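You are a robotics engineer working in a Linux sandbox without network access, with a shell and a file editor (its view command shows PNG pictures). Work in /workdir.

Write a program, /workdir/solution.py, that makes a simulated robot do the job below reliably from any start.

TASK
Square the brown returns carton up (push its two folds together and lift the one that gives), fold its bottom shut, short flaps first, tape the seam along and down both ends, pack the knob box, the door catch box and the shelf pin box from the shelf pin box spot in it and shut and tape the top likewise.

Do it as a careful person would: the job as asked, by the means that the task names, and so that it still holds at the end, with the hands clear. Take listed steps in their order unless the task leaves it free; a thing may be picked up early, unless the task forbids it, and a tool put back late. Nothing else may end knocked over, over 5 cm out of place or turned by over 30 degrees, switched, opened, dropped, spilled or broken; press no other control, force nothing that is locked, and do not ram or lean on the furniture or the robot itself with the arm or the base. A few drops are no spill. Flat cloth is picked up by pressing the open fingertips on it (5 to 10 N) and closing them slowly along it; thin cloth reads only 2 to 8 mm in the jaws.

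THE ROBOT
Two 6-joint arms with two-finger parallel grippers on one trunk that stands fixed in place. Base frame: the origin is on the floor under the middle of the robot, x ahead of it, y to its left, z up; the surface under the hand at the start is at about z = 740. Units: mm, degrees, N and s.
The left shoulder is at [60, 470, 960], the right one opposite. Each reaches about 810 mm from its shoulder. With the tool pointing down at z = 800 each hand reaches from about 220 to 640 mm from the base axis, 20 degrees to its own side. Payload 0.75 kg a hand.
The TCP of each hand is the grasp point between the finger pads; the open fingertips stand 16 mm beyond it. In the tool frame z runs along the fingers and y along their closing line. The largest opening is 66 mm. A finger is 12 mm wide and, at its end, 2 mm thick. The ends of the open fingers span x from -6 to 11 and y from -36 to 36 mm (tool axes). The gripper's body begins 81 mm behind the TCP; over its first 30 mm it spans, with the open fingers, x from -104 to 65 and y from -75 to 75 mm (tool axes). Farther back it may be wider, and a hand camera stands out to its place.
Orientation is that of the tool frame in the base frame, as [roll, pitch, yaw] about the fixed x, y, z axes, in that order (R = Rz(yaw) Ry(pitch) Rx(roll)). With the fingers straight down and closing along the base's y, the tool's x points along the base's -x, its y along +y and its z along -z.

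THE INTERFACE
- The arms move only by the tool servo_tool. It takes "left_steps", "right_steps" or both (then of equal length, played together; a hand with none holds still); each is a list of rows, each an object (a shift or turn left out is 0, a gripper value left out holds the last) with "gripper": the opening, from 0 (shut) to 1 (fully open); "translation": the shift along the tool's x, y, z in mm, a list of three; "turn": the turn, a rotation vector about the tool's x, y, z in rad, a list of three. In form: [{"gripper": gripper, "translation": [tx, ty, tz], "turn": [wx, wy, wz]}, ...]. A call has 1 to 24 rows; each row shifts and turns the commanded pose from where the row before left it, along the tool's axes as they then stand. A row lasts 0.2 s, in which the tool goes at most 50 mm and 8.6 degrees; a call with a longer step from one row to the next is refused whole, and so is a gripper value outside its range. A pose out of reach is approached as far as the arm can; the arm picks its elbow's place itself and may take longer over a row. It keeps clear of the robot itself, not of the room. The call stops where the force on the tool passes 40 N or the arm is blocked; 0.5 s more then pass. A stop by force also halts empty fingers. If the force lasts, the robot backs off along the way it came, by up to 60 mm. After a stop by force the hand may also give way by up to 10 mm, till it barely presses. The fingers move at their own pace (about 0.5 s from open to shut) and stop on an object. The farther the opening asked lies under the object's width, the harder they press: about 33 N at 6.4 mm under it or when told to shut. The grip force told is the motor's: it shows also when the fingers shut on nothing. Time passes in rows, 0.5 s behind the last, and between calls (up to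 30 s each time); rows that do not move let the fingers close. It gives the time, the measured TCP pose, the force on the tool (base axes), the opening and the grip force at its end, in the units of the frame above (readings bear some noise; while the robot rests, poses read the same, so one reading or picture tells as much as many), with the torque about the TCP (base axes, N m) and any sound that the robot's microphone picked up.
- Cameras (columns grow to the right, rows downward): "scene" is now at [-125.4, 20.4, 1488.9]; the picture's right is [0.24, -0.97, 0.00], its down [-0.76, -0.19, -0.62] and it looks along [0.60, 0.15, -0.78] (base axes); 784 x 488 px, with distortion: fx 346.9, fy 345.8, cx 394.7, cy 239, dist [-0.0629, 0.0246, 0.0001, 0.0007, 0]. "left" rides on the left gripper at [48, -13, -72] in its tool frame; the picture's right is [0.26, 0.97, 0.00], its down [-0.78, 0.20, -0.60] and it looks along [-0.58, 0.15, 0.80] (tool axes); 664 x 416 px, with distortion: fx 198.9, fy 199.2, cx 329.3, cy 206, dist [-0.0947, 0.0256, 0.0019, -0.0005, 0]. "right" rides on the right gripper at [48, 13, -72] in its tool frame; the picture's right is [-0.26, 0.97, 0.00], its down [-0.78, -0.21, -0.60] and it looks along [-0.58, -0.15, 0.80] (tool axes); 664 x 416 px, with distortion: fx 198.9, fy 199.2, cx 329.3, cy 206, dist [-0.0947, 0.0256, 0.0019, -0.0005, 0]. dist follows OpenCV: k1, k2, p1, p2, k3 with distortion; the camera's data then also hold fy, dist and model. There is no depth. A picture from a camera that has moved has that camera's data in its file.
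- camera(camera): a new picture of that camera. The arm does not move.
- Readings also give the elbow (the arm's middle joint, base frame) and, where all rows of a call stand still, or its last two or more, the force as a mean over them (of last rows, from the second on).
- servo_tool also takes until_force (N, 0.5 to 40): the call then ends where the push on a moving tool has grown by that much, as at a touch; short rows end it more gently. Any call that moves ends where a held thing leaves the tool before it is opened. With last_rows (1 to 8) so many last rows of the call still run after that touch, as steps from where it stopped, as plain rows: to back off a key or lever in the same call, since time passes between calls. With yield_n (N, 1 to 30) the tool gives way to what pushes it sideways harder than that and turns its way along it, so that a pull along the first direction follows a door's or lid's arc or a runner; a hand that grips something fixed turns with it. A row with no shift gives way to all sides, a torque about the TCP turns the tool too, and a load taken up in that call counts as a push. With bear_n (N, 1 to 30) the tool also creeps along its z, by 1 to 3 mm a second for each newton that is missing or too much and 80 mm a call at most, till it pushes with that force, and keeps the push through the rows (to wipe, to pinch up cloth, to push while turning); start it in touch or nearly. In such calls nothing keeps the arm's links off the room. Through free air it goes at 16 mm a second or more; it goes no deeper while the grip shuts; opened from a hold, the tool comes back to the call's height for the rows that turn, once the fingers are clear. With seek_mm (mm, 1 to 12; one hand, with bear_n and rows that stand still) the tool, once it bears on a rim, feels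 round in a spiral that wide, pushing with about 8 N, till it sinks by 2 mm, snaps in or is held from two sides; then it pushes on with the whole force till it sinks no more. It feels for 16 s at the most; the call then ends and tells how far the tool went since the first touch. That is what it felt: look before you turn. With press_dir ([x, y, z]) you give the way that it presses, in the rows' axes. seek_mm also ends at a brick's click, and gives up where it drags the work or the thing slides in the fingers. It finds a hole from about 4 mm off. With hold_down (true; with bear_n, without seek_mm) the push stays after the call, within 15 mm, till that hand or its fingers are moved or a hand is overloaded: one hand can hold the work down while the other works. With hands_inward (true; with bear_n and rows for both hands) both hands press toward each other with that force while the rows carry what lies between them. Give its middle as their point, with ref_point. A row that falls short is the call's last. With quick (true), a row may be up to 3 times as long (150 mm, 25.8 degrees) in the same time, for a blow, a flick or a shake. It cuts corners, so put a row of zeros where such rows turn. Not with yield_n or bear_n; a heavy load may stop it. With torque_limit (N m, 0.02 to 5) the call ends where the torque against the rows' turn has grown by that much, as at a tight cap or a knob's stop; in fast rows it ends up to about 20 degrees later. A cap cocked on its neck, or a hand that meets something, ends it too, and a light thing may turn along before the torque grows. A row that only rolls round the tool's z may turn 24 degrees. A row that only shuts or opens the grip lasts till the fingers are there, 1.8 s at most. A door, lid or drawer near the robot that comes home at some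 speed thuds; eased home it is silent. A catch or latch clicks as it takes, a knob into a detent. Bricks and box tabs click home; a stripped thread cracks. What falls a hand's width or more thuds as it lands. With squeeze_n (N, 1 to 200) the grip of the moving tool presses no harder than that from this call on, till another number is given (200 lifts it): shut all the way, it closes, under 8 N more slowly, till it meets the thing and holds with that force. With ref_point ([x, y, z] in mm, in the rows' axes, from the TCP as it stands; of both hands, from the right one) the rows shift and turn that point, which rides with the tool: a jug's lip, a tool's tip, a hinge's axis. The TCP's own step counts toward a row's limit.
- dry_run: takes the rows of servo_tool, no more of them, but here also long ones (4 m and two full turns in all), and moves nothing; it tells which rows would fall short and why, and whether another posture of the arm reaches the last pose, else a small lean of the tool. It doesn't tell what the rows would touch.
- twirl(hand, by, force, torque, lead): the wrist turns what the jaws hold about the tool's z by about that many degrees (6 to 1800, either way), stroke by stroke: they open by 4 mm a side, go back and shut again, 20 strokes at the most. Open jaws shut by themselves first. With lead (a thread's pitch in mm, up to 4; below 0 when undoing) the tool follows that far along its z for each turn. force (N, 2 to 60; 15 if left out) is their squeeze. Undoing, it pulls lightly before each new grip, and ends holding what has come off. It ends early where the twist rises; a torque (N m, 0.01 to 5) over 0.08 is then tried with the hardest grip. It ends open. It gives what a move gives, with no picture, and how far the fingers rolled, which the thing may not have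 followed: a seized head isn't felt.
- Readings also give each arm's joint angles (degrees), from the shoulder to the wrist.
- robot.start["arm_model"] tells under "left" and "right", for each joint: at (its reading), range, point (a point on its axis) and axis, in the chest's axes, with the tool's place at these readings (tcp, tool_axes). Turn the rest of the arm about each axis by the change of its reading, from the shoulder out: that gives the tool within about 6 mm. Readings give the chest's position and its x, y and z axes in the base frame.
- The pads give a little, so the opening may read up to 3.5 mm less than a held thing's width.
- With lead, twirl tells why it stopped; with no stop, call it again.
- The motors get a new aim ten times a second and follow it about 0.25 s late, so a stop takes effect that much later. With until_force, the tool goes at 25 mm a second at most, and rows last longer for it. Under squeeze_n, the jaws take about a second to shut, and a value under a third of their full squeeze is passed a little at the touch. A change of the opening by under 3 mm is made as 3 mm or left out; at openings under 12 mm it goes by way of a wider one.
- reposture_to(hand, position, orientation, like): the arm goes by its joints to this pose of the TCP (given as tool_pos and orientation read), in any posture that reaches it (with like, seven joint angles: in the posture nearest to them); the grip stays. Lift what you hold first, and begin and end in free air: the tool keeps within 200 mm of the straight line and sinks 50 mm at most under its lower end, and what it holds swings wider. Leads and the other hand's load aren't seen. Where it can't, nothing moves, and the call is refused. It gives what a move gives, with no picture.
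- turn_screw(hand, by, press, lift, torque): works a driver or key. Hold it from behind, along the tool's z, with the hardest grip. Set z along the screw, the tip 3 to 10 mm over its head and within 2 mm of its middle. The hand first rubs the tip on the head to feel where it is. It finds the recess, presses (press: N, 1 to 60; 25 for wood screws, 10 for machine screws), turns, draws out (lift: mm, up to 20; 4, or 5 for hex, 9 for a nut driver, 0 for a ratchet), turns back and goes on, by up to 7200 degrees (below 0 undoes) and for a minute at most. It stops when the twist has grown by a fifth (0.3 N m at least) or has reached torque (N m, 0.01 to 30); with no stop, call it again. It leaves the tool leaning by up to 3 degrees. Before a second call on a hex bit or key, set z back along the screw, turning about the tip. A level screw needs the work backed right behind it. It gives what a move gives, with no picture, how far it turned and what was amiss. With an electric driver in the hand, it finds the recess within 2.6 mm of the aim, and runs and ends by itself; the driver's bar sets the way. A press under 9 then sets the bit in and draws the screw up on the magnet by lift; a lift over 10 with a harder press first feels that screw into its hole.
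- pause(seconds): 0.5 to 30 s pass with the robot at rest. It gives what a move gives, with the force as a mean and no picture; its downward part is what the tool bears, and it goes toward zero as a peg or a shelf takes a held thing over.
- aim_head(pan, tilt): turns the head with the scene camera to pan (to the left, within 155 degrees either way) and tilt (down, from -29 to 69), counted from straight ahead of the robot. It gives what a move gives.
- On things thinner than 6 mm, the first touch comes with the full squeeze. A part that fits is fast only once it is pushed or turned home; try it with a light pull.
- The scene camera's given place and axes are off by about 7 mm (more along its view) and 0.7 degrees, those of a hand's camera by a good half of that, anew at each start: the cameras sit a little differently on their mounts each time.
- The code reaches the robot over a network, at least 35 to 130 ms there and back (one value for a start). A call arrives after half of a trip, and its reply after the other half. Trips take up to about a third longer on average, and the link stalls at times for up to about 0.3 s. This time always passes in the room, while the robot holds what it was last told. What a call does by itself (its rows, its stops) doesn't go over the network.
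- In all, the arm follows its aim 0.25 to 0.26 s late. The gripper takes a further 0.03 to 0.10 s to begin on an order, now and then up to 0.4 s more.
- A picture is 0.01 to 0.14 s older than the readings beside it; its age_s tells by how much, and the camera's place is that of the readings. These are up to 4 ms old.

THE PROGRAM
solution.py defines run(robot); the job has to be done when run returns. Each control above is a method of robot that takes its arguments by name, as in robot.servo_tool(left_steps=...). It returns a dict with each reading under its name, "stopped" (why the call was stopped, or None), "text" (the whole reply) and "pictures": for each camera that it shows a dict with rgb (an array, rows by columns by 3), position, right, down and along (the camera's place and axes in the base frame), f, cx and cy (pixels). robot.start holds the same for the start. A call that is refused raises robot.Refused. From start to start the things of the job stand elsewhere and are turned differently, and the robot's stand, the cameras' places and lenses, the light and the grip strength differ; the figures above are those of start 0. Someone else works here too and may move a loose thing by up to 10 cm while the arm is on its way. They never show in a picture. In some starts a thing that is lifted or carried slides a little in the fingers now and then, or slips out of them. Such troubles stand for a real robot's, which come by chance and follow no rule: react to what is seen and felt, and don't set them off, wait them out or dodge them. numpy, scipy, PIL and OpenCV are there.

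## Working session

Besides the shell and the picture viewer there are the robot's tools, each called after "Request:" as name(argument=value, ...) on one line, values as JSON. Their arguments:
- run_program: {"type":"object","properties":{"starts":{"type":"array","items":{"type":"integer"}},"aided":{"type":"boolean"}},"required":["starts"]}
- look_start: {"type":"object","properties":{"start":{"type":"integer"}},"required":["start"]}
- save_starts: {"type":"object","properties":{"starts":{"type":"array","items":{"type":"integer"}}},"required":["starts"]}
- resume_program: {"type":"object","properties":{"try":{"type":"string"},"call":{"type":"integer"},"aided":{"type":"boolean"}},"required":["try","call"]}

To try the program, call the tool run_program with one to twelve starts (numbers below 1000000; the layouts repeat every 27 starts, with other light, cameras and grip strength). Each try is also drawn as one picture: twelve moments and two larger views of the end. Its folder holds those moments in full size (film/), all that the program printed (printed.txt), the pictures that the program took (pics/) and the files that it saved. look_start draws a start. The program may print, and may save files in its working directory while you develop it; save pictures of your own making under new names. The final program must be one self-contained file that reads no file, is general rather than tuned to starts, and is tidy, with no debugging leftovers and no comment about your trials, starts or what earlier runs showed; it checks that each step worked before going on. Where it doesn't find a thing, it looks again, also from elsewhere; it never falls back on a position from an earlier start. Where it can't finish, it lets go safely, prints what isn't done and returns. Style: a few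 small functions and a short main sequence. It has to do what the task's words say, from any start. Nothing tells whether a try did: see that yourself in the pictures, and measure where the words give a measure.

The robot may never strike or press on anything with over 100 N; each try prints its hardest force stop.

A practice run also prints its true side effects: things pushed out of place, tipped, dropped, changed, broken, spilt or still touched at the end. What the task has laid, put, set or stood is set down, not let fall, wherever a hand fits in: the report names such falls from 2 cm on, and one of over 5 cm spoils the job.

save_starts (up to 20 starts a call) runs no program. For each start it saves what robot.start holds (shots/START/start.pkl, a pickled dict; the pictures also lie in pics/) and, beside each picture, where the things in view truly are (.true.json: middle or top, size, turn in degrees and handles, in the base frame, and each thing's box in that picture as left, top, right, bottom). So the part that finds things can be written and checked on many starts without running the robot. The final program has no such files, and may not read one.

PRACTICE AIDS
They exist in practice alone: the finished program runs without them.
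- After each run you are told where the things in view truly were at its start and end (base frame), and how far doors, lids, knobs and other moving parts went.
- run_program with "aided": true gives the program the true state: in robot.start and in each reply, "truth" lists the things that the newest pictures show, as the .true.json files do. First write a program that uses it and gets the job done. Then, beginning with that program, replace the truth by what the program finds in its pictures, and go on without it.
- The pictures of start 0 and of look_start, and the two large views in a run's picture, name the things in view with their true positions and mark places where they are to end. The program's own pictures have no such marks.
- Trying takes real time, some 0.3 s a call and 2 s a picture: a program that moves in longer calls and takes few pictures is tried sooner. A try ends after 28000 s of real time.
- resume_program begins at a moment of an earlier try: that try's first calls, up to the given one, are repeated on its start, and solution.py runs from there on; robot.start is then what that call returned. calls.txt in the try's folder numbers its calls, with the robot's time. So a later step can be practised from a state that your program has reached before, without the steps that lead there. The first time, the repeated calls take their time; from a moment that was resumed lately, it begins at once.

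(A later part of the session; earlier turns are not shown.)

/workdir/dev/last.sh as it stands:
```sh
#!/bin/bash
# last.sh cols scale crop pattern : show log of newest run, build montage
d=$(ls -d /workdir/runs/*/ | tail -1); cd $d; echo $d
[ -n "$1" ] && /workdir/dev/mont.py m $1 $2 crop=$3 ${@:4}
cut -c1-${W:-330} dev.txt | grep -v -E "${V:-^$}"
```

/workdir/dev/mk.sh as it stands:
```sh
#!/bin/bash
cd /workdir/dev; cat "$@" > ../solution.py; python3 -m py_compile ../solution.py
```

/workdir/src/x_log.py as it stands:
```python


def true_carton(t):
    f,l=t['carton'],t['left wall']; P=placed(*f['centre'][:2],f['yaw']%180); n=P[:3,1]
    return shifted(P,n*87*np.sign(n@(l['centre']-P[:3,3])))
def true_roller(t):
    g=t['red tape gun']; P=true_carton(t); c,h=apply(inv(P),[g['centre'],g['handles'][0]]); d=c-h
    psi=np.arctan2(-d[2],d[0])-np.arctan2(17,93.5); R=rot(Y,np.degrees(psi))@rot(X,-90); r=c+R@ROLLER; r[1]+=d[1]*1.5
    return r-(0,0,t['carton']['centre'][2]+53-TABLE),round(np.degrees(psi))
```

Request:
run_program(starts=[0,12,2,5,19,26], aided=true)

```text
start 0: the program ran to its end; ended at 471 s after 206 calls; force stops 0; side effects: none; picture: runs/050_start0/film.png
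truly, at the start (base frame, mm): knob box middle [285.0, 78.0, 759.0], turned -85.0 degrees; brown returns carton inside top [429.0, -131.0, 828.0], turned -107.0 degrees; door catch box middle [401.0, 92.0, 755.0], turned -66.0 degrees; shelf pin box middle [527.0, 109.0, 757.0], turned -57.0 degrees; brown returns carton back bottom flap middle [333.0, -280.0, 752.0], turned to 0.0 degrees (shut 90.0, open 0.0); brown returns carton front bottom flap middle [382.0, -117.0, 742.0], turned to 0.0 degrees (shut 90.0, open 0.0); brown returns carton left bottom flap middle [396.0, -84.0, 749.0], turned to 0.0 degrees (shut 90.0, open 0.0); brown returns carton back wall middle [423.0, -306.0, 752.0], turned to 178.0 degrees (shut 90.0, open 0.0); brown returns carton left wall middle [482.0, -110.0, 749.0], turned to 2.0 degrees (shut 90.0, open 0.0); brown returns carton back top flap middle [513.0, -333.0, 752.0], turned to 0.0 degrees (shut 90.0, open 0.0); brown returns carton front top flap middle [562.0, -170.0, 742.0], turned to 0.0 degrees (shut 90.0, open 0.0); brown returns carton left top flap middle [568.0, -136.0, 749.0], turned to 0.0 degrees (shut 90.0, open 0.0); red tape gun middle [428.0, -511.0, 769.0], turned -14.0 degrees; carton leaflet middle [779.0, -221.0, 873.0], turned -90.0 degrees
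truly, at the end (base frame, mm): brown returns carton middle [395.0, 138.0, 876.0], turned -61.0 degrees; knob box middle [382.0, 357.0, 759.0], turned -89.0 degrees; door catch box middle [550.0, 360.0, 755.0], turned -89.0 degrees; shelf pin box middle [461.0, 360.0, 757.0], turned -90.0 degrees; brown returns carton left bottom flap middle [432.0, 248.0, 935.0], turned to 73.8 degrees (shut 90.0, open 0.0); brown returns carton left wall middle [413.0, 285.0, 876.0], turned to 88.8 degrees (shut 90.0, open 0.0); brown returns carton back bottom flap middle [546.0, 218.0, 970.0], turned to 4.0 degrees (shut 90.0, open 0.0); red tape gun middle [428.0, -511.0, 769.0], turned -14.0 degrees; brown returns carton left top flap middle [413.0, 284.0, 786.0], turned to 1.1 degrees (shut 90.0, open 0.0); brown returns carton front bottom flap middle [395.0, 138.0, 970.0], turned to 0.1 degrees (shut 90.0, open 0.0); brown returns carton back wall middle [548.0, 219.0, 876.0], turned to 91.2 degrees (shut 90.0, open 0.0); brown returns carton right bottom flap middle [511.0, 110.0, 923.0], turned to 90.5 degrees (shut 90.0, open 0.0); brown returns carton back top flap middle [545.0, 218.0, 783.0], turned to 4.2 degrees (shut 90.0, open 0.0); brown returns carton front top flap middle [395.0, 138.0, 783.0], turned to 0.6 degrees (shut 90.0, open 0.0)
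truly, parts that move: brown returns carton back bottom flap turns from 90 (shut) to 0 (open) degrees: 0 at the start, 0 to 16 on the way, 4 at the end; brown returns carton front bottom flap turns from 90 (shut) to 0 (open) degrees: 0 at the start, 0 to 1.5 on the way, 0.1 at the end; brown returns carton left bottom flap turns from 90 (shut) to 0 (open) degrees: 0 at the start, 0 to 124.1 on the way, 73.8 at the end; brown returns carton back wall turns from 90 (shut) to 0 (open) degrees: 178 at the start, 45 to 178 on the way, 91.2 at the end; brown returns carton left wall turns from 90 (shut) to 0 (open) degrees: 2 at the start, 2 to 135 on the way, 88.8 at the end; brown returns carton back top flap turns from 90 (shut) to 0 (open) degrees: 0 at the start, -2.3 to 13.7 on the way, 4.2 at the end; brown returns carton front top flap turns from 90 (shut) to 0 (open) degrees: 0 at the start, -1.4 to 3.9 on the way, 0.6 at the end; brown returns carton left top flap turns from 90 (shut) to 0 (open) degrees: 0 at the start, -0.2 to 1.1 on the way, 1.1 at the end

start 12: the program did not end by itself; ended at 702 s after 294 calls; force stops 0; side effects: none; picture: runs/050_start12/film.png
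truly, at the start (base frame, mm): knob box middle [369.0, 119.0, 759.0], turned -108.0 degrees; brown returns carton inside top [465.0, -126.0, 828.0], turned -91.0 degrees; door catch box middle [542.0, 178.0, 755.0], turned 82.0 degrees; shelf pin box middle [648.0, 104.0, 757.0], turned -84.0 degrees; brown returns carton back bottom flap middle [412.0, -295.0, 752.0], turned to 0.0 degrees (shut 90.0, open 0.0); brown returns carton front bottom flap middle [416.0, -125.0, 742.0], turned to 0.0 degrees (shut 90.0, open 0.0); brown returns carton right bottom flap middle [416.0, -330.0, 745.0], turned to -0.0 degrees (shut 90.0, open 0.0); brown returns carton left bottom flap middle [420.0, -90.0, 749.0], turned to 0.0 degrees (shut 90.0, open 0.0); brown returns carton back wall middle [506.0, -297.0, 752.0], turned to 178.0 degrees (shut 90.0, open 0.0); brown returns carton left wall middle [510.0, -92.0, 749.0], turned to 2.0 degrees (shut 90.0, open 0.0); brown returns carton back top flap middle [600.0, -299.0, 752.0], turned to 0.0 degrees (shut 90.0, open 0.0); brown returns carton front top flap middle [603.0, -129.0, 742.0], turned to 0.0 degrees (shut 90.0, open 0.0); brown returns carton left top flap middle [600.0, -94.0, 749.0], turned to 0.0 degrees (shut 90.0, open 0.0); red tape gun middle [512.0, -497.0, 769.0], turned 29.0 degrees
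truly, at the end (base frame, mm): brown returns carton middle [304.0, 1.0, 876.0], turned -86.0 degrees; knob box middle [373.0, 360.0, 759.0], turned -89.0 degrees; brown returns carton inside top [390.0, 7.0, 921.0], turned -86.0 degrees; door catch box middle [547.0, 358.0, 755.0], turned 91.0 degrees; shelf pin box middle [458.0, 359.0, 757.0], turned -89.0 degrees; red tape gun middle [511.0, -504.0, 769.0], turned 31.0 degrees; brown returns carton left wall middle [382.0, 125.0, 876.0], turned to 87.7 degrees (shut 90.0, open 0.0); brown returns carton left bottom flap middle [383.0, 82.0, 923.0], turned to 90.8 degrees (shut 90.0, open 0.0)
truly, parts that move: brown returns carton back bottom flap turns from 90 (shut) to 0 (open) degrees: 0 at the start, 0 to 90.3 on the way, 90.3 at the end; brown returns carton front bottom flap turns from 90 (shut) to 0 (open) degrees: 0 at the start, 0 to 90.3 on the way, 90.3 at the end; brown returns carton right bottom flap turns from 90 (shut) to 0 (open) degrees: -0 at the start, -0 to 149.1 on the way, 90.4 at the end; brown returns carton left bottom flap turns from 90 (shut) to 0 (open) degrees: 0 at the start, 0 to 149.6 on the way, 90.8 at the end; brown returns carton back wall turns from 90 (shut) to 0 (open) degrees: 178 at the start, 45 to 178 on the way, 92.3 at the end; brown returns carton left wall turns from 90 (shut) to 0 (open) degrees: 2 at the start, 2 to 135 on the way, 87.7 at the end; brown returns carton back top flap turns from 90 (shut) to 0 (open) degrees: 0 at the start, -1 to 9.3 on the way, 9.3 at the end; brown returns carton front top flap turns from 90 (shut) to 0 (open) degrees: 0 at the start, -1 to 2.2 on the way, -1 at the end

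start 2: the program ran to its end; ended at 1424 s after 531 calls; force stops 0; side effects: rt pins was dropped, not set down; shelf pin box was let fall 14 cm into its place; picture: runs/050_start2/film.png
truly, at the start (base frame, mm): knob box middle [330.0, 104.0, 759.0], turned -105.0 degrees; brown returns carton inside top [446.0, -164.0, 828.0], turned -116.0 degrees; door catch box middle [437.0, 172.0, 755.0], turned -91.0 degrees; shelf pin box middle [538.0, 114.0, 757.0], turned -101.0 degrees; brown returns carton back bottom flap middle [327.0, -294.0, 752.0], turned to 0.0 degrees (shut 90.0, open 0.0); brown returns carton front bottom flap middle [402.0, -142.0, 742.0], turned to 0.0 degrees (shut 90.0, open 0.0); brown returns carton left bottom flap middle [421.0, -112.0, 749.0], turned to 0.0 degrees (shut 90.0, open 0.0); brown returns carton back wall middle [411.0, -336.0, 752.0], turned to 178.0 degrees (shut 90.0, open 0.0); brown returns carton left wall middle [502.0, -152.0, 749.0], turned to 2.0 degrees (shut 90.0, open 0.0); brown returns carton back top flap middle [495.0, -377.0, 752.0], turned to 0.0 degrees (shut 90.0, open 0.0); brown returns carton front top flap middle [570.0, -225.0, 742.0], turned to 0.0 degrees (shut 90.0, open 0.0); brown returns carton left top flap middle [582.0, -192.0, 749.0], turned to 0.0 degrees (shut 90.0, open 0.0)
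truly, at the end (base frame, mm): brown returns carton middle [470.0, -14.0, 792.0], turned -50.0 degrees; knob box middle [424.0, -52.0, 766.0], turned -51.0 degrees; brown returns carton inside top [403.0, -69.0, 748.0], turned -50.0 degrees; door catch box middle [382.0, -95.0, 762.0], turned -51.0 degrees; shelf pin box middle [436.0, 371.0, 757.0], turned -78.0 degrees
truly, parts that move: brown returns carton back bottom flap turns from 90 (shut) to 0 (open) degrees: 0 at the start, 0 to 90.3 on the way, 90 at the end; brown returns carton front bottom flap turns from 90 (shut) to 0 (open) degrees: 0 at the start, 0 to 90.3 on the way, 90 at the end; brown returns carton left bottom flap turns from 90 (shut) to 0 (open) degrees: 0 at the start, 0 to 146.3 on the way, 89.7 at the end; brown returns carton back wall turns from 90 (shut) to 0 (open) degrees: 178 at the start, 45 to 178 on the way, 90.4 at the end; brown returns carton left wall turns from 90 (shut) to 0 (open) degrees: 2 at the start, 2 to 135 on the way, 89.6 at the end; brown returns carton back top flap turns from 90 (shut) to 0 (open) degrees: 0 at the start, -59.1 to 90.3 on the way, 53.3 at the end; brown returns carton front top flap turns from 90 (shut) to 0 (open) degrees: 0 at the start, -55.8 to 90.3 on the way, 53.2 at the end; brown returns carton left top flap turns from 90 (shut) to 0 (open) degrees: 0 at the start, 0 to 145.4 on the way, 88.2 at the end

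start 5: the program did not end by itself; ended at 373 s after 179 calls; force stops 0; side effects: none; picture: runs/050_start5/film.png
truly, at the start (base frame, mm): knob box middle [348.0, 202.0, 759.0], turned -41.0 degrees; brown returns carton inside top [384.0, -20.0, 828.0], turned -85.0 degrees; door catch box middle [475.0, 240.0, 755.0], turned -115.0 degrees; shelf pin box middle [593.0, 139.0, 757.0], turned -72.0 degrees; brown returns carton front bottom flap middle [335.0, -24.0, 742.0], turned to 0.0 degrees (shut 90.0, open 0.0); brown returns carton left bottom flap middle [336.0, 11.0, 749.0], turned to 0.0 degrees (shut 90.0, open 0.0); brown returns carton back bottom flap middle [351.0, -194.0, 752.0], turned to 0.0 degrees (shut 90.0, open 0.0); brown returns carton left wall middle [425.0, 19.0, 749.0], turned to 2.0 degrees (shut 90.0, open 0.0); brown returns carton back wall middle [444.0, -185.0, 752.0], turned to 178.0 degrees (shut 90.0, open 0.0); brown returns carton left top flap middle [515.0, 28.0, 749.0], turned to 0.0 degrees (shut 90.0, open 0.0); brown returns carton front top flap middle [522.0, -7.0, 742.0], turned to 0.0 degrees (shut 90.0, open 0.0); brown returns carton back top flap middle [538.0, -176.0, 752.0], turned to 0.0 degrees (shut 90.0, open 0.0)
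truly, at the end (base frame, mm): brown returns carton middle [312.0, 12.0, 876.0], turned -90.0 degrees; knob box middle [372.0, 354.0, 759.0], turned -90.0 degrees; brown returns carton inside top [399.0, 11.0, 921.0], turned -90.0 degrees; door catch box middle [546.0, 355.0, 755.0], turned -90.0 degrees; shelf pin box middle [457.0, 355.0, 757.0], turned -90.0 degrees; red tape gun middle [506.0, -466.0, 769.0], turned 24.0 degrees; brown returns carton left wall middle [399.0, 133.0, 876.0], turned to 89.4 degrees (shut 90.0, open 0.0); brown returns carton left bottom flap middle [399.0, 89.0, 924.0], turned to 88.5 degrees (shut 90.0, open 0.0); brown returns carton left top flap middle [399.0, 133.0, 787.0], turned to 0.0 degrees (shut 90.0, open 0.0)
truly, parts that move: brown returns carton front bottom flap turns from 90 (shut) to 0 (open) degrees: 0 at the start, 0 to 0 on the way, 0 at the end; brown returns carton left bottom flap turns from 90 (shut) to 0 (open) degrees: 0 at the start, 0 to 145.7 on the way, 88.5 at the end; brown returns carton back bottom flap turns from 90 (shut) to 0 (open) degrees: 0 at the start, 0 to 0 on the way, 0 at the end; brown returns carton left wall turns from 90 (shut) to 0 (open) degrees: 2 at the start, 2 to 135 on the way, 89.4 at the end; brown returns carton back wall turns from 90 (shut) to 0 (open) degrees: 178 at the start, 45 to 178 on the way, 90.6 at the end; brown returns carton left top flap turns from 90 (shut) to 0 (open) degrees: 0 at the start, 0 to 0 on the way, 0 at the end; brown returns carton front top flap turns from 90 (shut) to 0 (open) degrees: 0 at the start, 0 to 1.7 on the way, 1.2 at the end; brown returns carton back top flap turns from 90 (shut) to 0 (open) degrees: 0 at the start, -1.2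 to 0.2 on the way, -0.7 at the end

start 19: the program ran to its end; ended at 1286 s after 503 calls; force stops 0; side effects: none; picture: runs/050_start19/film.png
truly, at the start (base frame, mm): brown returns carton middle [376.0, -107.0, 742.0], turned -75.0 degrees; knob box middle [304.0, 119.0, 759.0], turned -134.0 degrees; brown returns carton inside top [333.0, -119.0, 828.0], turned -75.0 degrees; door catch box middle [398.0, 150.0, 755.0], turned -94.0 degrees; shelf pin box middle [523.0, 101.0, 757.0], turned -97.0 degrees; brown returns carton back wall middle [421.0, -270.0, 752.0], turned to 178.0 degrees (shut 90.0, open 0.0); brown returns carton back bottom flap middle [331.0, -295.0, 752.0], turned to 0.0 degrees (shut 90.0, open 0.0); brown returns carton front bottom flap middle [286.0, -132.0, 742.0], turned to 0.0 degrees (shut 90.0, open 0.0); brown returns carton left bottom flap middle [280.0, -97.0, 749.0], turned to 0.0 degrees (shut 90.0, open 0.0); brown returns carton left wall middle [367.0, -73.0, 749.0], turned to 2.0 degrees (shut 90.0, open 0.0); brown returns carton back top flap middle [512.0, -245.0, 752.0], turned to 0.0 degrees (shut 90.0, open 0.0); brown returns carton left top flap middle [454.0, -49.0, 749.0], turned to 0.0 degrees (shut 90.0, open 0.0); brown returns carton front top flap middle [467.0, -82.0, 742.0], turned to 0.0 degrees (shut 90.0, open 0.0); red tape gun middle [432.0, -512.0, 769.0], turned 36.0 degrees
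truly, at the end (base frame, mm): brown returns carton middle [459.0, -19.0, 792.0], turned -48.0 degrees; knob box middle [419.0, -58.0, 766.0], turned -49.0 degrees; brown returns carton inside top [395.0, -77.0, 748.0], turned -48.0 degrees; door catch box middle [371.0, -101.0, 762.0], turned -48.0 degrees; shelf pin box middle [389.0, -87.0, 799.0], turned -49.0 degrees
truly, parts that move: brown returns carton back wall turns from 90 (shut) to 0 (open) degrees: 178 at the start, 45 to 178 on the way, 90.9 at the end; brown returns carton back bottom flap turns from 90 (shut) to 0 (open) degrees: 0 at the start, 0 to 90.3 on the way, 90 at the end; brown returns carton front bottom flap turns from 90 (shut) to 0 (open) degrees: 0 at the start, 0 to 90.4 on the way, 90 at the end; brown returns carton left bottom flap turns from 90 (shut) to 0 (open) degrees: 0 at the start, 0 to 146.8 on the way, 89.7 at the end; brown returns carton left wall turns from 90 (shut) to 0 (open) degrees: 2 at the start, 2 to 135 on the way, 89.1 at the end; brown returns carton back top flap turns from 90 (shut) to 0 (open) degrees: 0 at the start, -60.1 to 90.4 on the way, 90.3 at the end; brown returns carton left top flap turns from 90 (shut) to 0 (open) degrees: 0 at the start, 0 to 148.5 on the way, 91.2 at the end; brown returns carton front top flap turns from 90 (shut) to 0 (open) degrees: 0 at the start, -59.3 to 90.3 on the way, 90.3 at the end

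start 26: the program ran to its end; ended at 158 s after 91 calls; force stops 1, the hardest at 47 N; side effects: none; picture: runs/050_start26/film.png
truly, at the start (base frame, mm): brown returns carton middle [425.0, -39.0, 742.0], turned -73.0 degrees; knob box middle [329.0, 249.0, 759.0], turned -53.0 degrees; brown returns carton inside top [382.0, -52.0, 828.0], turned -73.0 degrees; door catch box middle [449.0, 306.0, 755.0], turned 161.0 degrees; shelf pin box middle [605.0, 187.0, 757.0], turned -76.0 degrees; brown returns carton left bottom flap middle [328.0, -31.0, 749.0], turned to 0.0 degrees (shut 90.0, open 0.0); brown returns carton front bottom flap middle [335.0, -66.0, 742.0], turned to 0.0 degrees (shut 90.0, open 0.0); brown returns carton left wall middle [414.0, -5.0, 749.0], turned to 2.0 degrees (shut 90.0, open 0.0); brown returns carton back bottom flap middle [385.0, -228.0, 752.0], turned to 0.0 degrees (shut 90.0, open 0.0); brown returns carton back wall middle [474.0, -201.0, 752.0], turned to 178.0 degrees (shut 90.0, open 0.0); brown returns carton left top flap middle [500.0, 21.0, 749.0], turned to 0.0 degrees (shut 90.0, open 0.0); brown returns carton front top flap middle [514.0, -11.0, 742.0], turned to 0.0 degrees (shut 90.0, open 0.0); brown returns carton back top flap middle [564.0, -174.0, 752.0], turned to 0.0 degrees (shut 90.0, open 0.0)
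truly, at the end (base frame, mm): brown returns carton middle [425.0, -39.0, 742.0], turned -73.0 degrees; knob box middle [573.0, 373.0, 775.0], turned -93.0 degrees; brown returns carton inside top [382.0, -52.0, 828.0], turned -73.0 degrees; door catch box middle [518.0, 331.0, 755.0], turned 152.0 degrees; shelf pin box middle [605.0, 187.0, 757.0], turned -76.0 degrees; red tape gun middle [495.0, -450.0, 769.0], turned 1.0 degrees
truly, parts that move: brown returns carton left bottom flap turns from 90 (shut) to 0 (open) degrees: 0 at the start, 0 to 0 on the way, 0 at the end; brown returns carton front bottom flap turns from 90 (shut) to 0 (open) degrees: 0 at the start, 0 to 0 on the way, 0 at the end; brown returns carton left wall turns from 90 (shut) to 0 (open) degrees: 2 at the start, 2 to 2 on the way, 2 at the end; brown returns carton back bottom flap turns from 90 (shut) to 0 (open) degrees: 0 at the start, 0 to 0 on the way, 0 at the end; brown returns carton back wall turns from 90 (shut) to 0 (open) degrees: 178 at the start, 178 to 178 on the way, 178 at the end; brown returns carton left top flap turns from 90 (shut) to 0 (open) degrees: 0 at the start, 0 to 0 on the way, 0 at the end; brown returns carton front top flap turns from 90 (shut) to 0 (open) degrees: 0 at the start, 0 to 0 on the way, 0 at the end; brown returns carton back top flap turns from 90 (shut) to 0 (open) degrees: 0 at the start, 0 to 0 on the way, 0 at the end
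```

```bash
cd /workdir/src; wc -l [a-h]_*.py x_log.py; ls /workdir/runs | tail -12; nproc; free -g; cat last.sh seg.sh mk.sh
```

```text
  162 a_core.py
  169 b_motion.py
   39 c_cam.py
   79 d_survey.py
  150 e_fit.py
  118 f_find.py
  389 g_steps.py
  113 h_main.py
    9 x_log.py
 1228 total
048_start0
048_start12
048_start25
049_start0
049_start12
049_start25
050_start0
050_start12
050_start19
050_start2
050_start26
050_start5
2
               total        used        free      shared  buff/cache   available
Mem:               3           0           3           0           0           3
Swap:              0           0           0
#!/bin/bash
# last.sh [cols scale crop globs]; R=run prefix, G=grep pattern, W=width
d=$(ls -d /workdir/runs/${R}*/ | tail -1); cd $d; echo $d
[ -n "$1" ] && /workdir/dev/mont.py m $1 $2 crop=$3 ${@:4}
grep -E "${G:-.}" dev.txt | cut -c1-${W:-200}
#!/bin/bash
# seg.sh run from to [grep] : log between two call numbers
awk -v a=$2 -v b=$3 '/^#/{n=substr($1,2)+0} /^   T /{n=$2+0} n>=a&&n<=b' /workdir/runs/$1/dev.txt | grep -E "${4:-.}" | sed -E 's/ t[0-9]+ / /; s/[a-z_]+\.([a-z_]+) /\1 /; s/ +/ /g; s/\[ /[/g' | if [ -z "$Q" ]; then sed -E 's/ q\[.*\]//'; else cat; fi | cut -c1-${W:-170}
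#!/bin/bash
# mk.sh "python lines" [extra files]
cd /workdir/src; { cat [a-h]_*.py "${@:2}" y_dev.py; echo -e "$1"; } > ../solution.py; python3 -m py_compile ../solution.py
```

```bash
cd /workdir/src; cat a_core.py b_motion.py
```

```text
from collections import namedtuple
from contextlib import suppress
from itertools import combinations

import cv2
import numpy as np
from scipy.optimize import least_squares
from scipy.spatial.transform import Rotation

X, Y, Z = np.eye(3)
HANDS = ("left", "right")
CAMERAS = HANDS + ("scene",)
HEAD = {"pan": -8, "tilt": 50}
Sighting = namedtuple("Sighting", "shape place bends score support")


def vec(*values):
    return np.array(values, float)


def unit(v):
    return np.asarray(v, float) / np.linalg.norm(v)


def turn(rotvec):
    return cv2.Rodrigues(np.asarray(rotvec, float))[0]


def rot(axis, degrees):
    return turn(unit(axis) * np.radians(degrees))


def rotvec(matrix):
    return Rotation.from_matrix(matrix).as_rotvec()


def pose(position=(0, 0, 0), axes=np.eye(3)):
    out = np.eye(4)
    out[:3, :3], out[:3, 3] = axes, position
    return out


def inv(T):
    return np.linalg.inv(T)


def apply(T, points):
    return np.asarray(points, float) @ T[:3, :3].T + T[:3, 3]


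def axes(z, y):
    """Tool axes with the fingers along z and closing, as nearly as can be, along y."""
    z = unit(z)
    y = unit(y - np.dot(y, z) * z)
    return np.column_stack([np.cross(y, z), y, z])


def shifted(T, shift):
    return pose(T[:3, 3] + shift, T[:3, :3])


def raised(T, height):
    return shifted(T, max(height - T[2, 3], 0) * Z)


def between(A, B, share):
    spin = rotvec(A[:3, :3].T @ B[:3, :3])
    return pose(A[:3, 3] + share * (B[:3, 3] - A[:3, 3]), A[:3, :3] @ turn(share * spin))


def gap(A, B):
    """Distance (mm) and angle (degrees) between two poses."""
    return np.linalg.norm(A[:3, 3] - B[:3, 3]), np.degrees(np.linalg.norm(rotvec(A[:3, :3].T @ B[:3, :3])))


def tip(point, R, aside=0):
    """The tool pose with axes R that puts the ends of the fingers at this point."""
    return pose(point - R @ vec(2, aside, 16), R)


def placed(x, y, yaw):
    return pose((x, y, TABLE), rot(Z, yaw))


DOWN = axes(-Z, Y)
TABLE = 740
BOXES = {"knob box": (85, 55, 38), "door catch box": (100, 45, 30), "shelf pin box": (70, 50, 34)}
HUES = {"knob box": (135, 35), "door catch box": (19, 8), "shelf pin box": (222, 25), "tape gun": (0, 9)}
BOTTOM_UP, TOP_UP = 187, 104  # the height of the carton's upper rim over the table
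TURNED_HEIGHTS = {0: 118, -90: 88, -180: 71, -270: 88}  # of its middle, by how far it is rolled from bottom up
HUB, ROLLER = vec(36, 8, 24.5), vec(141, -50, 0)
GUN_GRASP = tip(vec(-45, -17, -7), rot(Z, 180) @ DOWN)

# Where things are brought to be worked on, chosen by the arms' reach.
SLOTS = [placed(x, 355, 90) for x in (375, 460, 545)]
SQUARING_PLACE, TURNING_PLACE, TAPING_PLACE = placed(395, 100, 90), placed(400, 10, 90), placed(405, -78, 131)

LINKS = (vec(0, 0, 0), vec(59.5, 0, 300), vec(0, 0, 200), vec(0, 0, 100), vec(0, 0, 104.7), vec(0, 0, 95))
LOW, HIGH = vec(-175, -104, 2, -175, -105, -175), vec(175, 70, 178, 175, 126, 175)
PLAY = vec(0.2, 1.05, 0.55, 0.2, 0.32, 0.26)  # degrees by which each joint trails its aim
SAG = vec(0, 2.4, 1.8, 5, 2.5, 0)  # degrees per metre of the hand's lever
GIVE = vec(0.38, 0.28, 0.18, 0.63, 0.3, 2.5)  # degrees per N m
FINGERTIPS = vec(0, 0, 12)
REST = {"left": vec(0, -22, 112, 0, 70, 0), "right": vec(-25, -22, 112, 0, 70, 0)}
OVER_CARTON, BEYOND_CARTON = vec(45, 26, 71, 12, 71, 118), vec(9, 39, 71, 60, 74, 124)


def side(hand):
    return 1 if hand == "left" else -1


def shoulder(hand):
    return vec(60, 470 * side(hand), 960)


def chain(hand, q):
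    """The tool's pose, and a point on each joint's axis with that axis, at joint angles q."""
    roll = -side(hand) * Z
    p, R, points, dirs = shoulder(hand), np.eye(3), [], []
    for angle, axis, link in zip(q, (roll, Y, Y, roll, Y, roll), LINKS):
        points.append(p)
        dirs.append(R @ axis)
        R = R @ rot(axis, angle)
        p = p + R @ link
    return pose(p, R), np.array(points), np.array(dirs)


def postures(hand, T):
    """Both sets of joint angles (wrist bent either way) that reach T; none if it is too far."""
    w = T[:3, 3] - 199.7 * T[:3, 2] - shoulder(hand)
    upper, crook = np.hypot(59.5, 300), np.arctan2(59.5, 300)
    c = (w @ w - upper ** 2 - 300 ** 2) / (600 * upper)
    if abs(c) > 1:
        return []
    bend, swing = np.arccos(c), np.arctan2(w[1], w[0])
    lift = np.arctan2(np.hypot(w[0], w[1]), w[2]) - np.arctan2(300 * np.sin(bend), upper + 300 * c) - crook
    M = (turn(swing * Z) @ turn((lift + bend + crook) * Y)).T @ T[:3, :3]
    k = -side(hand)
    return [np.degrees([k * swing, lift, bend + crook, k * np.arctan2(s * M[1, 2], s * M[0, 2]),
                        s * np.arccos(np.clip(M[2, 2], -1, 1)), k * np.arctan2(s * M[2, 1], -s * M[2, 0])])
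            for s in (1, -1)]


def room(q):
    """Degrees left to the nearest joint limit."""
    return min((q - LOW).min(), (HIGH - q).min())


def levers(hand, q):
    """The lever (m) that the hand's weight has about each joint."""
    _, points, dirs = chain(hand, q)
    return np.einsum("ij,ij->i", dirs, np.cross(points[5] - points, -Z)) / 1000


def read_pose(reply, hand):
    return pose(reply[hand + "_tool_pos"],
                Rotation.from_euler("xyz", reply[hand + "_orientation"], degrees=True).as_matrix())


def read_joints(reply, hand):
    return np.delete(np.array(reply[hand + "_joint angles"], float), 2)



class Trouble(Exception):
    """Something did not go as planned; the step may be tried again."""


def within_reach(hand, T):
    """T, leaned about the fingertips by a few degrees where the arm would otherwise be stretched straight."""
    wrist = apply(T, -199.7 * Z) - shoulder(hand)
    axis = np.cross(T[:3, 2], unit(wrist))
    lean = np.clip(np.degrees((np.linalg.norm(wrist) - 590) / 216 / np.linalg.norm(axis)), 0, 12)
    return tip(apply(T, (2, 0, 16)), rot(axis, lean) @ T[:3, :3])


def nearest_posture(hand, T, q):
    options = [p for p in postures(hand, T) if room(p) > 1 and np.abs(p - q).max() < 100]
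    if not options:
        raise Trouble(f"the {hand} hand cannot reach {T[:3, 3].round()}")
    return min(options, key=lambda p: np.abs(p - q).sum())


def posture(hand, T, bend=0):
    """The joint angles for T with the wrist bent the usual way (0) or the other (1)."""
    options = postures(hand, within_reach(hand, T))
    return nearest_posture(hand, within_reach(hand, T), options[bend] if options else 0)


class Arm:
    """Turns wanted joint angles into aims for the servo, allowing for the joints' offsets, sag, play and give."""

    def __init__(self, hand, reply):
        self.hand, self.offsets = hand, np.zeros(6)
        self.restart(reply)

    def restart(self, reply):
        self.q, self.lag = read_joints(reply, self.hand) + self.offsets, np.zeros(6)
        self.bearing = FINGERTIPS  # the point of the tool that pushes
        self.steer(self.q, np.zeros(3))

    def steer(self, q, push):
        T, points, dirs = chain(self.hand, q)
        give = GIVE * np.einsum("ij,ij->i", dirs, np.cross(apply(T, self.bearing) - points, push)) / 1000
        self.lag = np.clip(self.lag + (q - self.q) / 0.25, -1, 1)
        self.aim = chain(self.hand, q - self.offsets + PLAY * self.lag - SAG * levers(self.hand, q) + give)[0]
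        self.q, self.wanted, self.push = q, T, push
        return self.aim


def leg(hand, q, goal, count):
    """Joint angles on the way to a goal: in a straight line to a pose, joint by joint to joint angles."""
    if np.ndim(goal) == 1:
        return list(np.linspace(q, goal, count + 1)[1:])
    start, way = chain(hand, q)[0], [q]
    for share in np.linspace(0, 1, count + 1)[1:]:
        way.append(nearest_posture(hand, within_reach(hand, between(start, goal, share)), way[-1]))
    return way[1:]


def rows_needed(hand, q, goal, speed, spin):
    poses = [chain(hand, p)[0] for p in np.linspace(q, goal, 9)] if np.ndim(goal) == 1 else [chain(hand, q)[0], goal]
    steps = np.array([gap(a, b) for a, b in zip(poses, poses[1:])])
    return int(len(steps) * (steps / (0.2 * speed, 0.2 * spin)).max()) + 1


def servo_rows(aims):
    """Rows that lead the hands together through their lists of aims, none of them too long."""
    rows = {hand: [] for hand in aims}
    for pairs in zip(*(zip(way, way[1:]) for way in aims.values())):
        shares = np.linspace(0, 1, 2 + int(max(np.divide(gap(*pair), (49, 8.5)).max() for pair in pairs)))
        for hand, pair in zip(aims, pairs):
            for a, b in zip(shares, shares[1:]):
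                step = inv(between(*pair, a)) @ between(*pair, b)
                rows[hand].append({"translation": step[:3, 3].tolist(), "turn": rotvec(step[:3, :3]).tolist()})
    return rows


class Rig:
    """The robot, with what has been measured about its arms and cameras."""

    def __init__(self, robot):
        self.robot, self.reply = robot, robot.start
        self.arms = {hand: Arm(hand, robot.start) for hand in HANDS}
        self.mounts = {hand: inv(read_pose(robot.start, hand)) @ told_pose(robot.start["pictures"][hand])
                       for hand in HANDS}
        self.camera_errors = {camera: np.eye(4) for camera in CAMERAS}
        self.agreement = 0  # the share of the survey's rays that meet
        self.carton = None  # its latest sighting
        self.put_down = {}  # for each hand that carries something, how to be rid of it

    def call(self, name, **arguments):
        try:
            reply = getattr(self.robot, name)(**arguments)
        except self.robot.Refused as refusal:
            raise Trouble(f"{name} was refused: {refusal}") from refusal
        if "left_tool_pos" in reply:
            self.reply = reply
        return reply

    def at(self, hand):
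        return chain(hand, read_joints(self.reply, hand) + self.arms[hand].offsets)[0]

    def width(self, hand):
        return self.reply[hand + "_grip_width"]

    def look(self, camera="scene"):
        pic = dict(self.call("camera", camera=camera)["pictures"][camera], camera=camera)
        pic["told"] = told_pose(pic)
        if camera in HANDS:
            pic["mount"] = self.mounts[camera]
            pic["joints"] = nearest_posture(camera, pic["told"] @ inv(pic["mount"]), self.arms[camera].q)
        pic["pose"] = true_pose(pic, self.arms[camera].offsets if camera in HANDS else 0, self.camera_errors[camera])
        return pic

    def look_from(self, hand, q):
        """Take a picture with a hand's camera at these joint angles, and come back to rest."""
        self.go({hand: q}, speed=215, spin=36, grip=1, settle=1)
        pic = self.look(hand)
        self.rest(hand)
        return pic

    def go(self, goals, speed=150, spin=30, grip=None, push=None, settle=0, **options):
        """Lead each hand through its goal or list of goals, while its push changes evenly to the one given."""
        goals = {hand: goal if isinstance(goal, list) else [goal] for hand, goal in goals.items()}
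        ways = {hand: [self.arms[hand].q] for hand in goals}
        for stage in zip(*goals.values()):
            count = max(rows_needed(hand, ways[hand][-1], goal, speed, spin) for hand, goal in zip(goals, stage))
            for hand, goal in zip(goals, stage):
                ways[hand] += leg(hand, ways[hand][-1], goal, count)
        aims = {}
        for hand, way in ways.items():
            arm = self.arms[hand]
            pushes = np.linspace(arm.push, (push or {}).get(hand, arm.push), len(way))
            aims[hand] = [arm.steer(q, force) for q, force in zip(way, pushes)] + settle * [arm.aim]
        rows = servo_rows(aims)
        for hand in rows if grip is not None else ():
            rows[hand][0]["gripper"] = grip[hand] if isinstance(grip, dict) else grip
        self.play(rows, options)

    def play(self, rows, options):
        for first in range(0, max(map(len, rows.values())), 24):
            steps = {hand + "_steps": some[first:first + 24] for hand, some in rows.items()}
            stopped = self.call("servo_tool", **steps, **options)["stopped"]
            if stopped:
                raise Trouble(stopped)

    def nudge(self, shifts, **how):
        """Shift the hands from where they are wanted now, and stop pushing."""
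        self.go({hand: shifted(self.arms[hand].wanted, shift) for hand, shift in shifts.items()},
                push=dict.fromkeys(shifts, np.zeros(3)), **how)

    def stay(self, *hands, **how):
        """Change the grip or the push without moving."""
        self.go({hand: self.arms[hand].q for hand in hands}, **{"settle": 2, **how})

    def anchor(self, hand, q):
        """Send the arm to these joint angles outright, since servo rows only tell it by how much its aim changes."""
        aim = self.arms[hand].steer(q, np.zeros(3))
        self.call("reposture_to", hand=hand, position=aim[:3, 3].tolist(), like=np.insert(q, 2, 0).tolist(),
                  orientation=Rotation.from_matrix(aim[:3, :3]).as_euler("xyz", degrees=True).tolist())

    def hover(self, goals, height, grip=None):
        """Swing the hands to this height over their goals."""
        self.go({hand: posture(hand, raised(T, height)) for hand, T in goals.items()}, speed=215, spin=36, grip=grip,
                settle=1)

    def rest(self, *hands, height=0):
        """Lift the hands to this height and swing them out of the head camera's view."""
        self.go({hand: [raised(self.arms[hand].wanted, height), REST[hand]] for hand in hands}, speed=215, spin=36,
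                push=dict.fromkeys(hands, np.zeros(3)))
```

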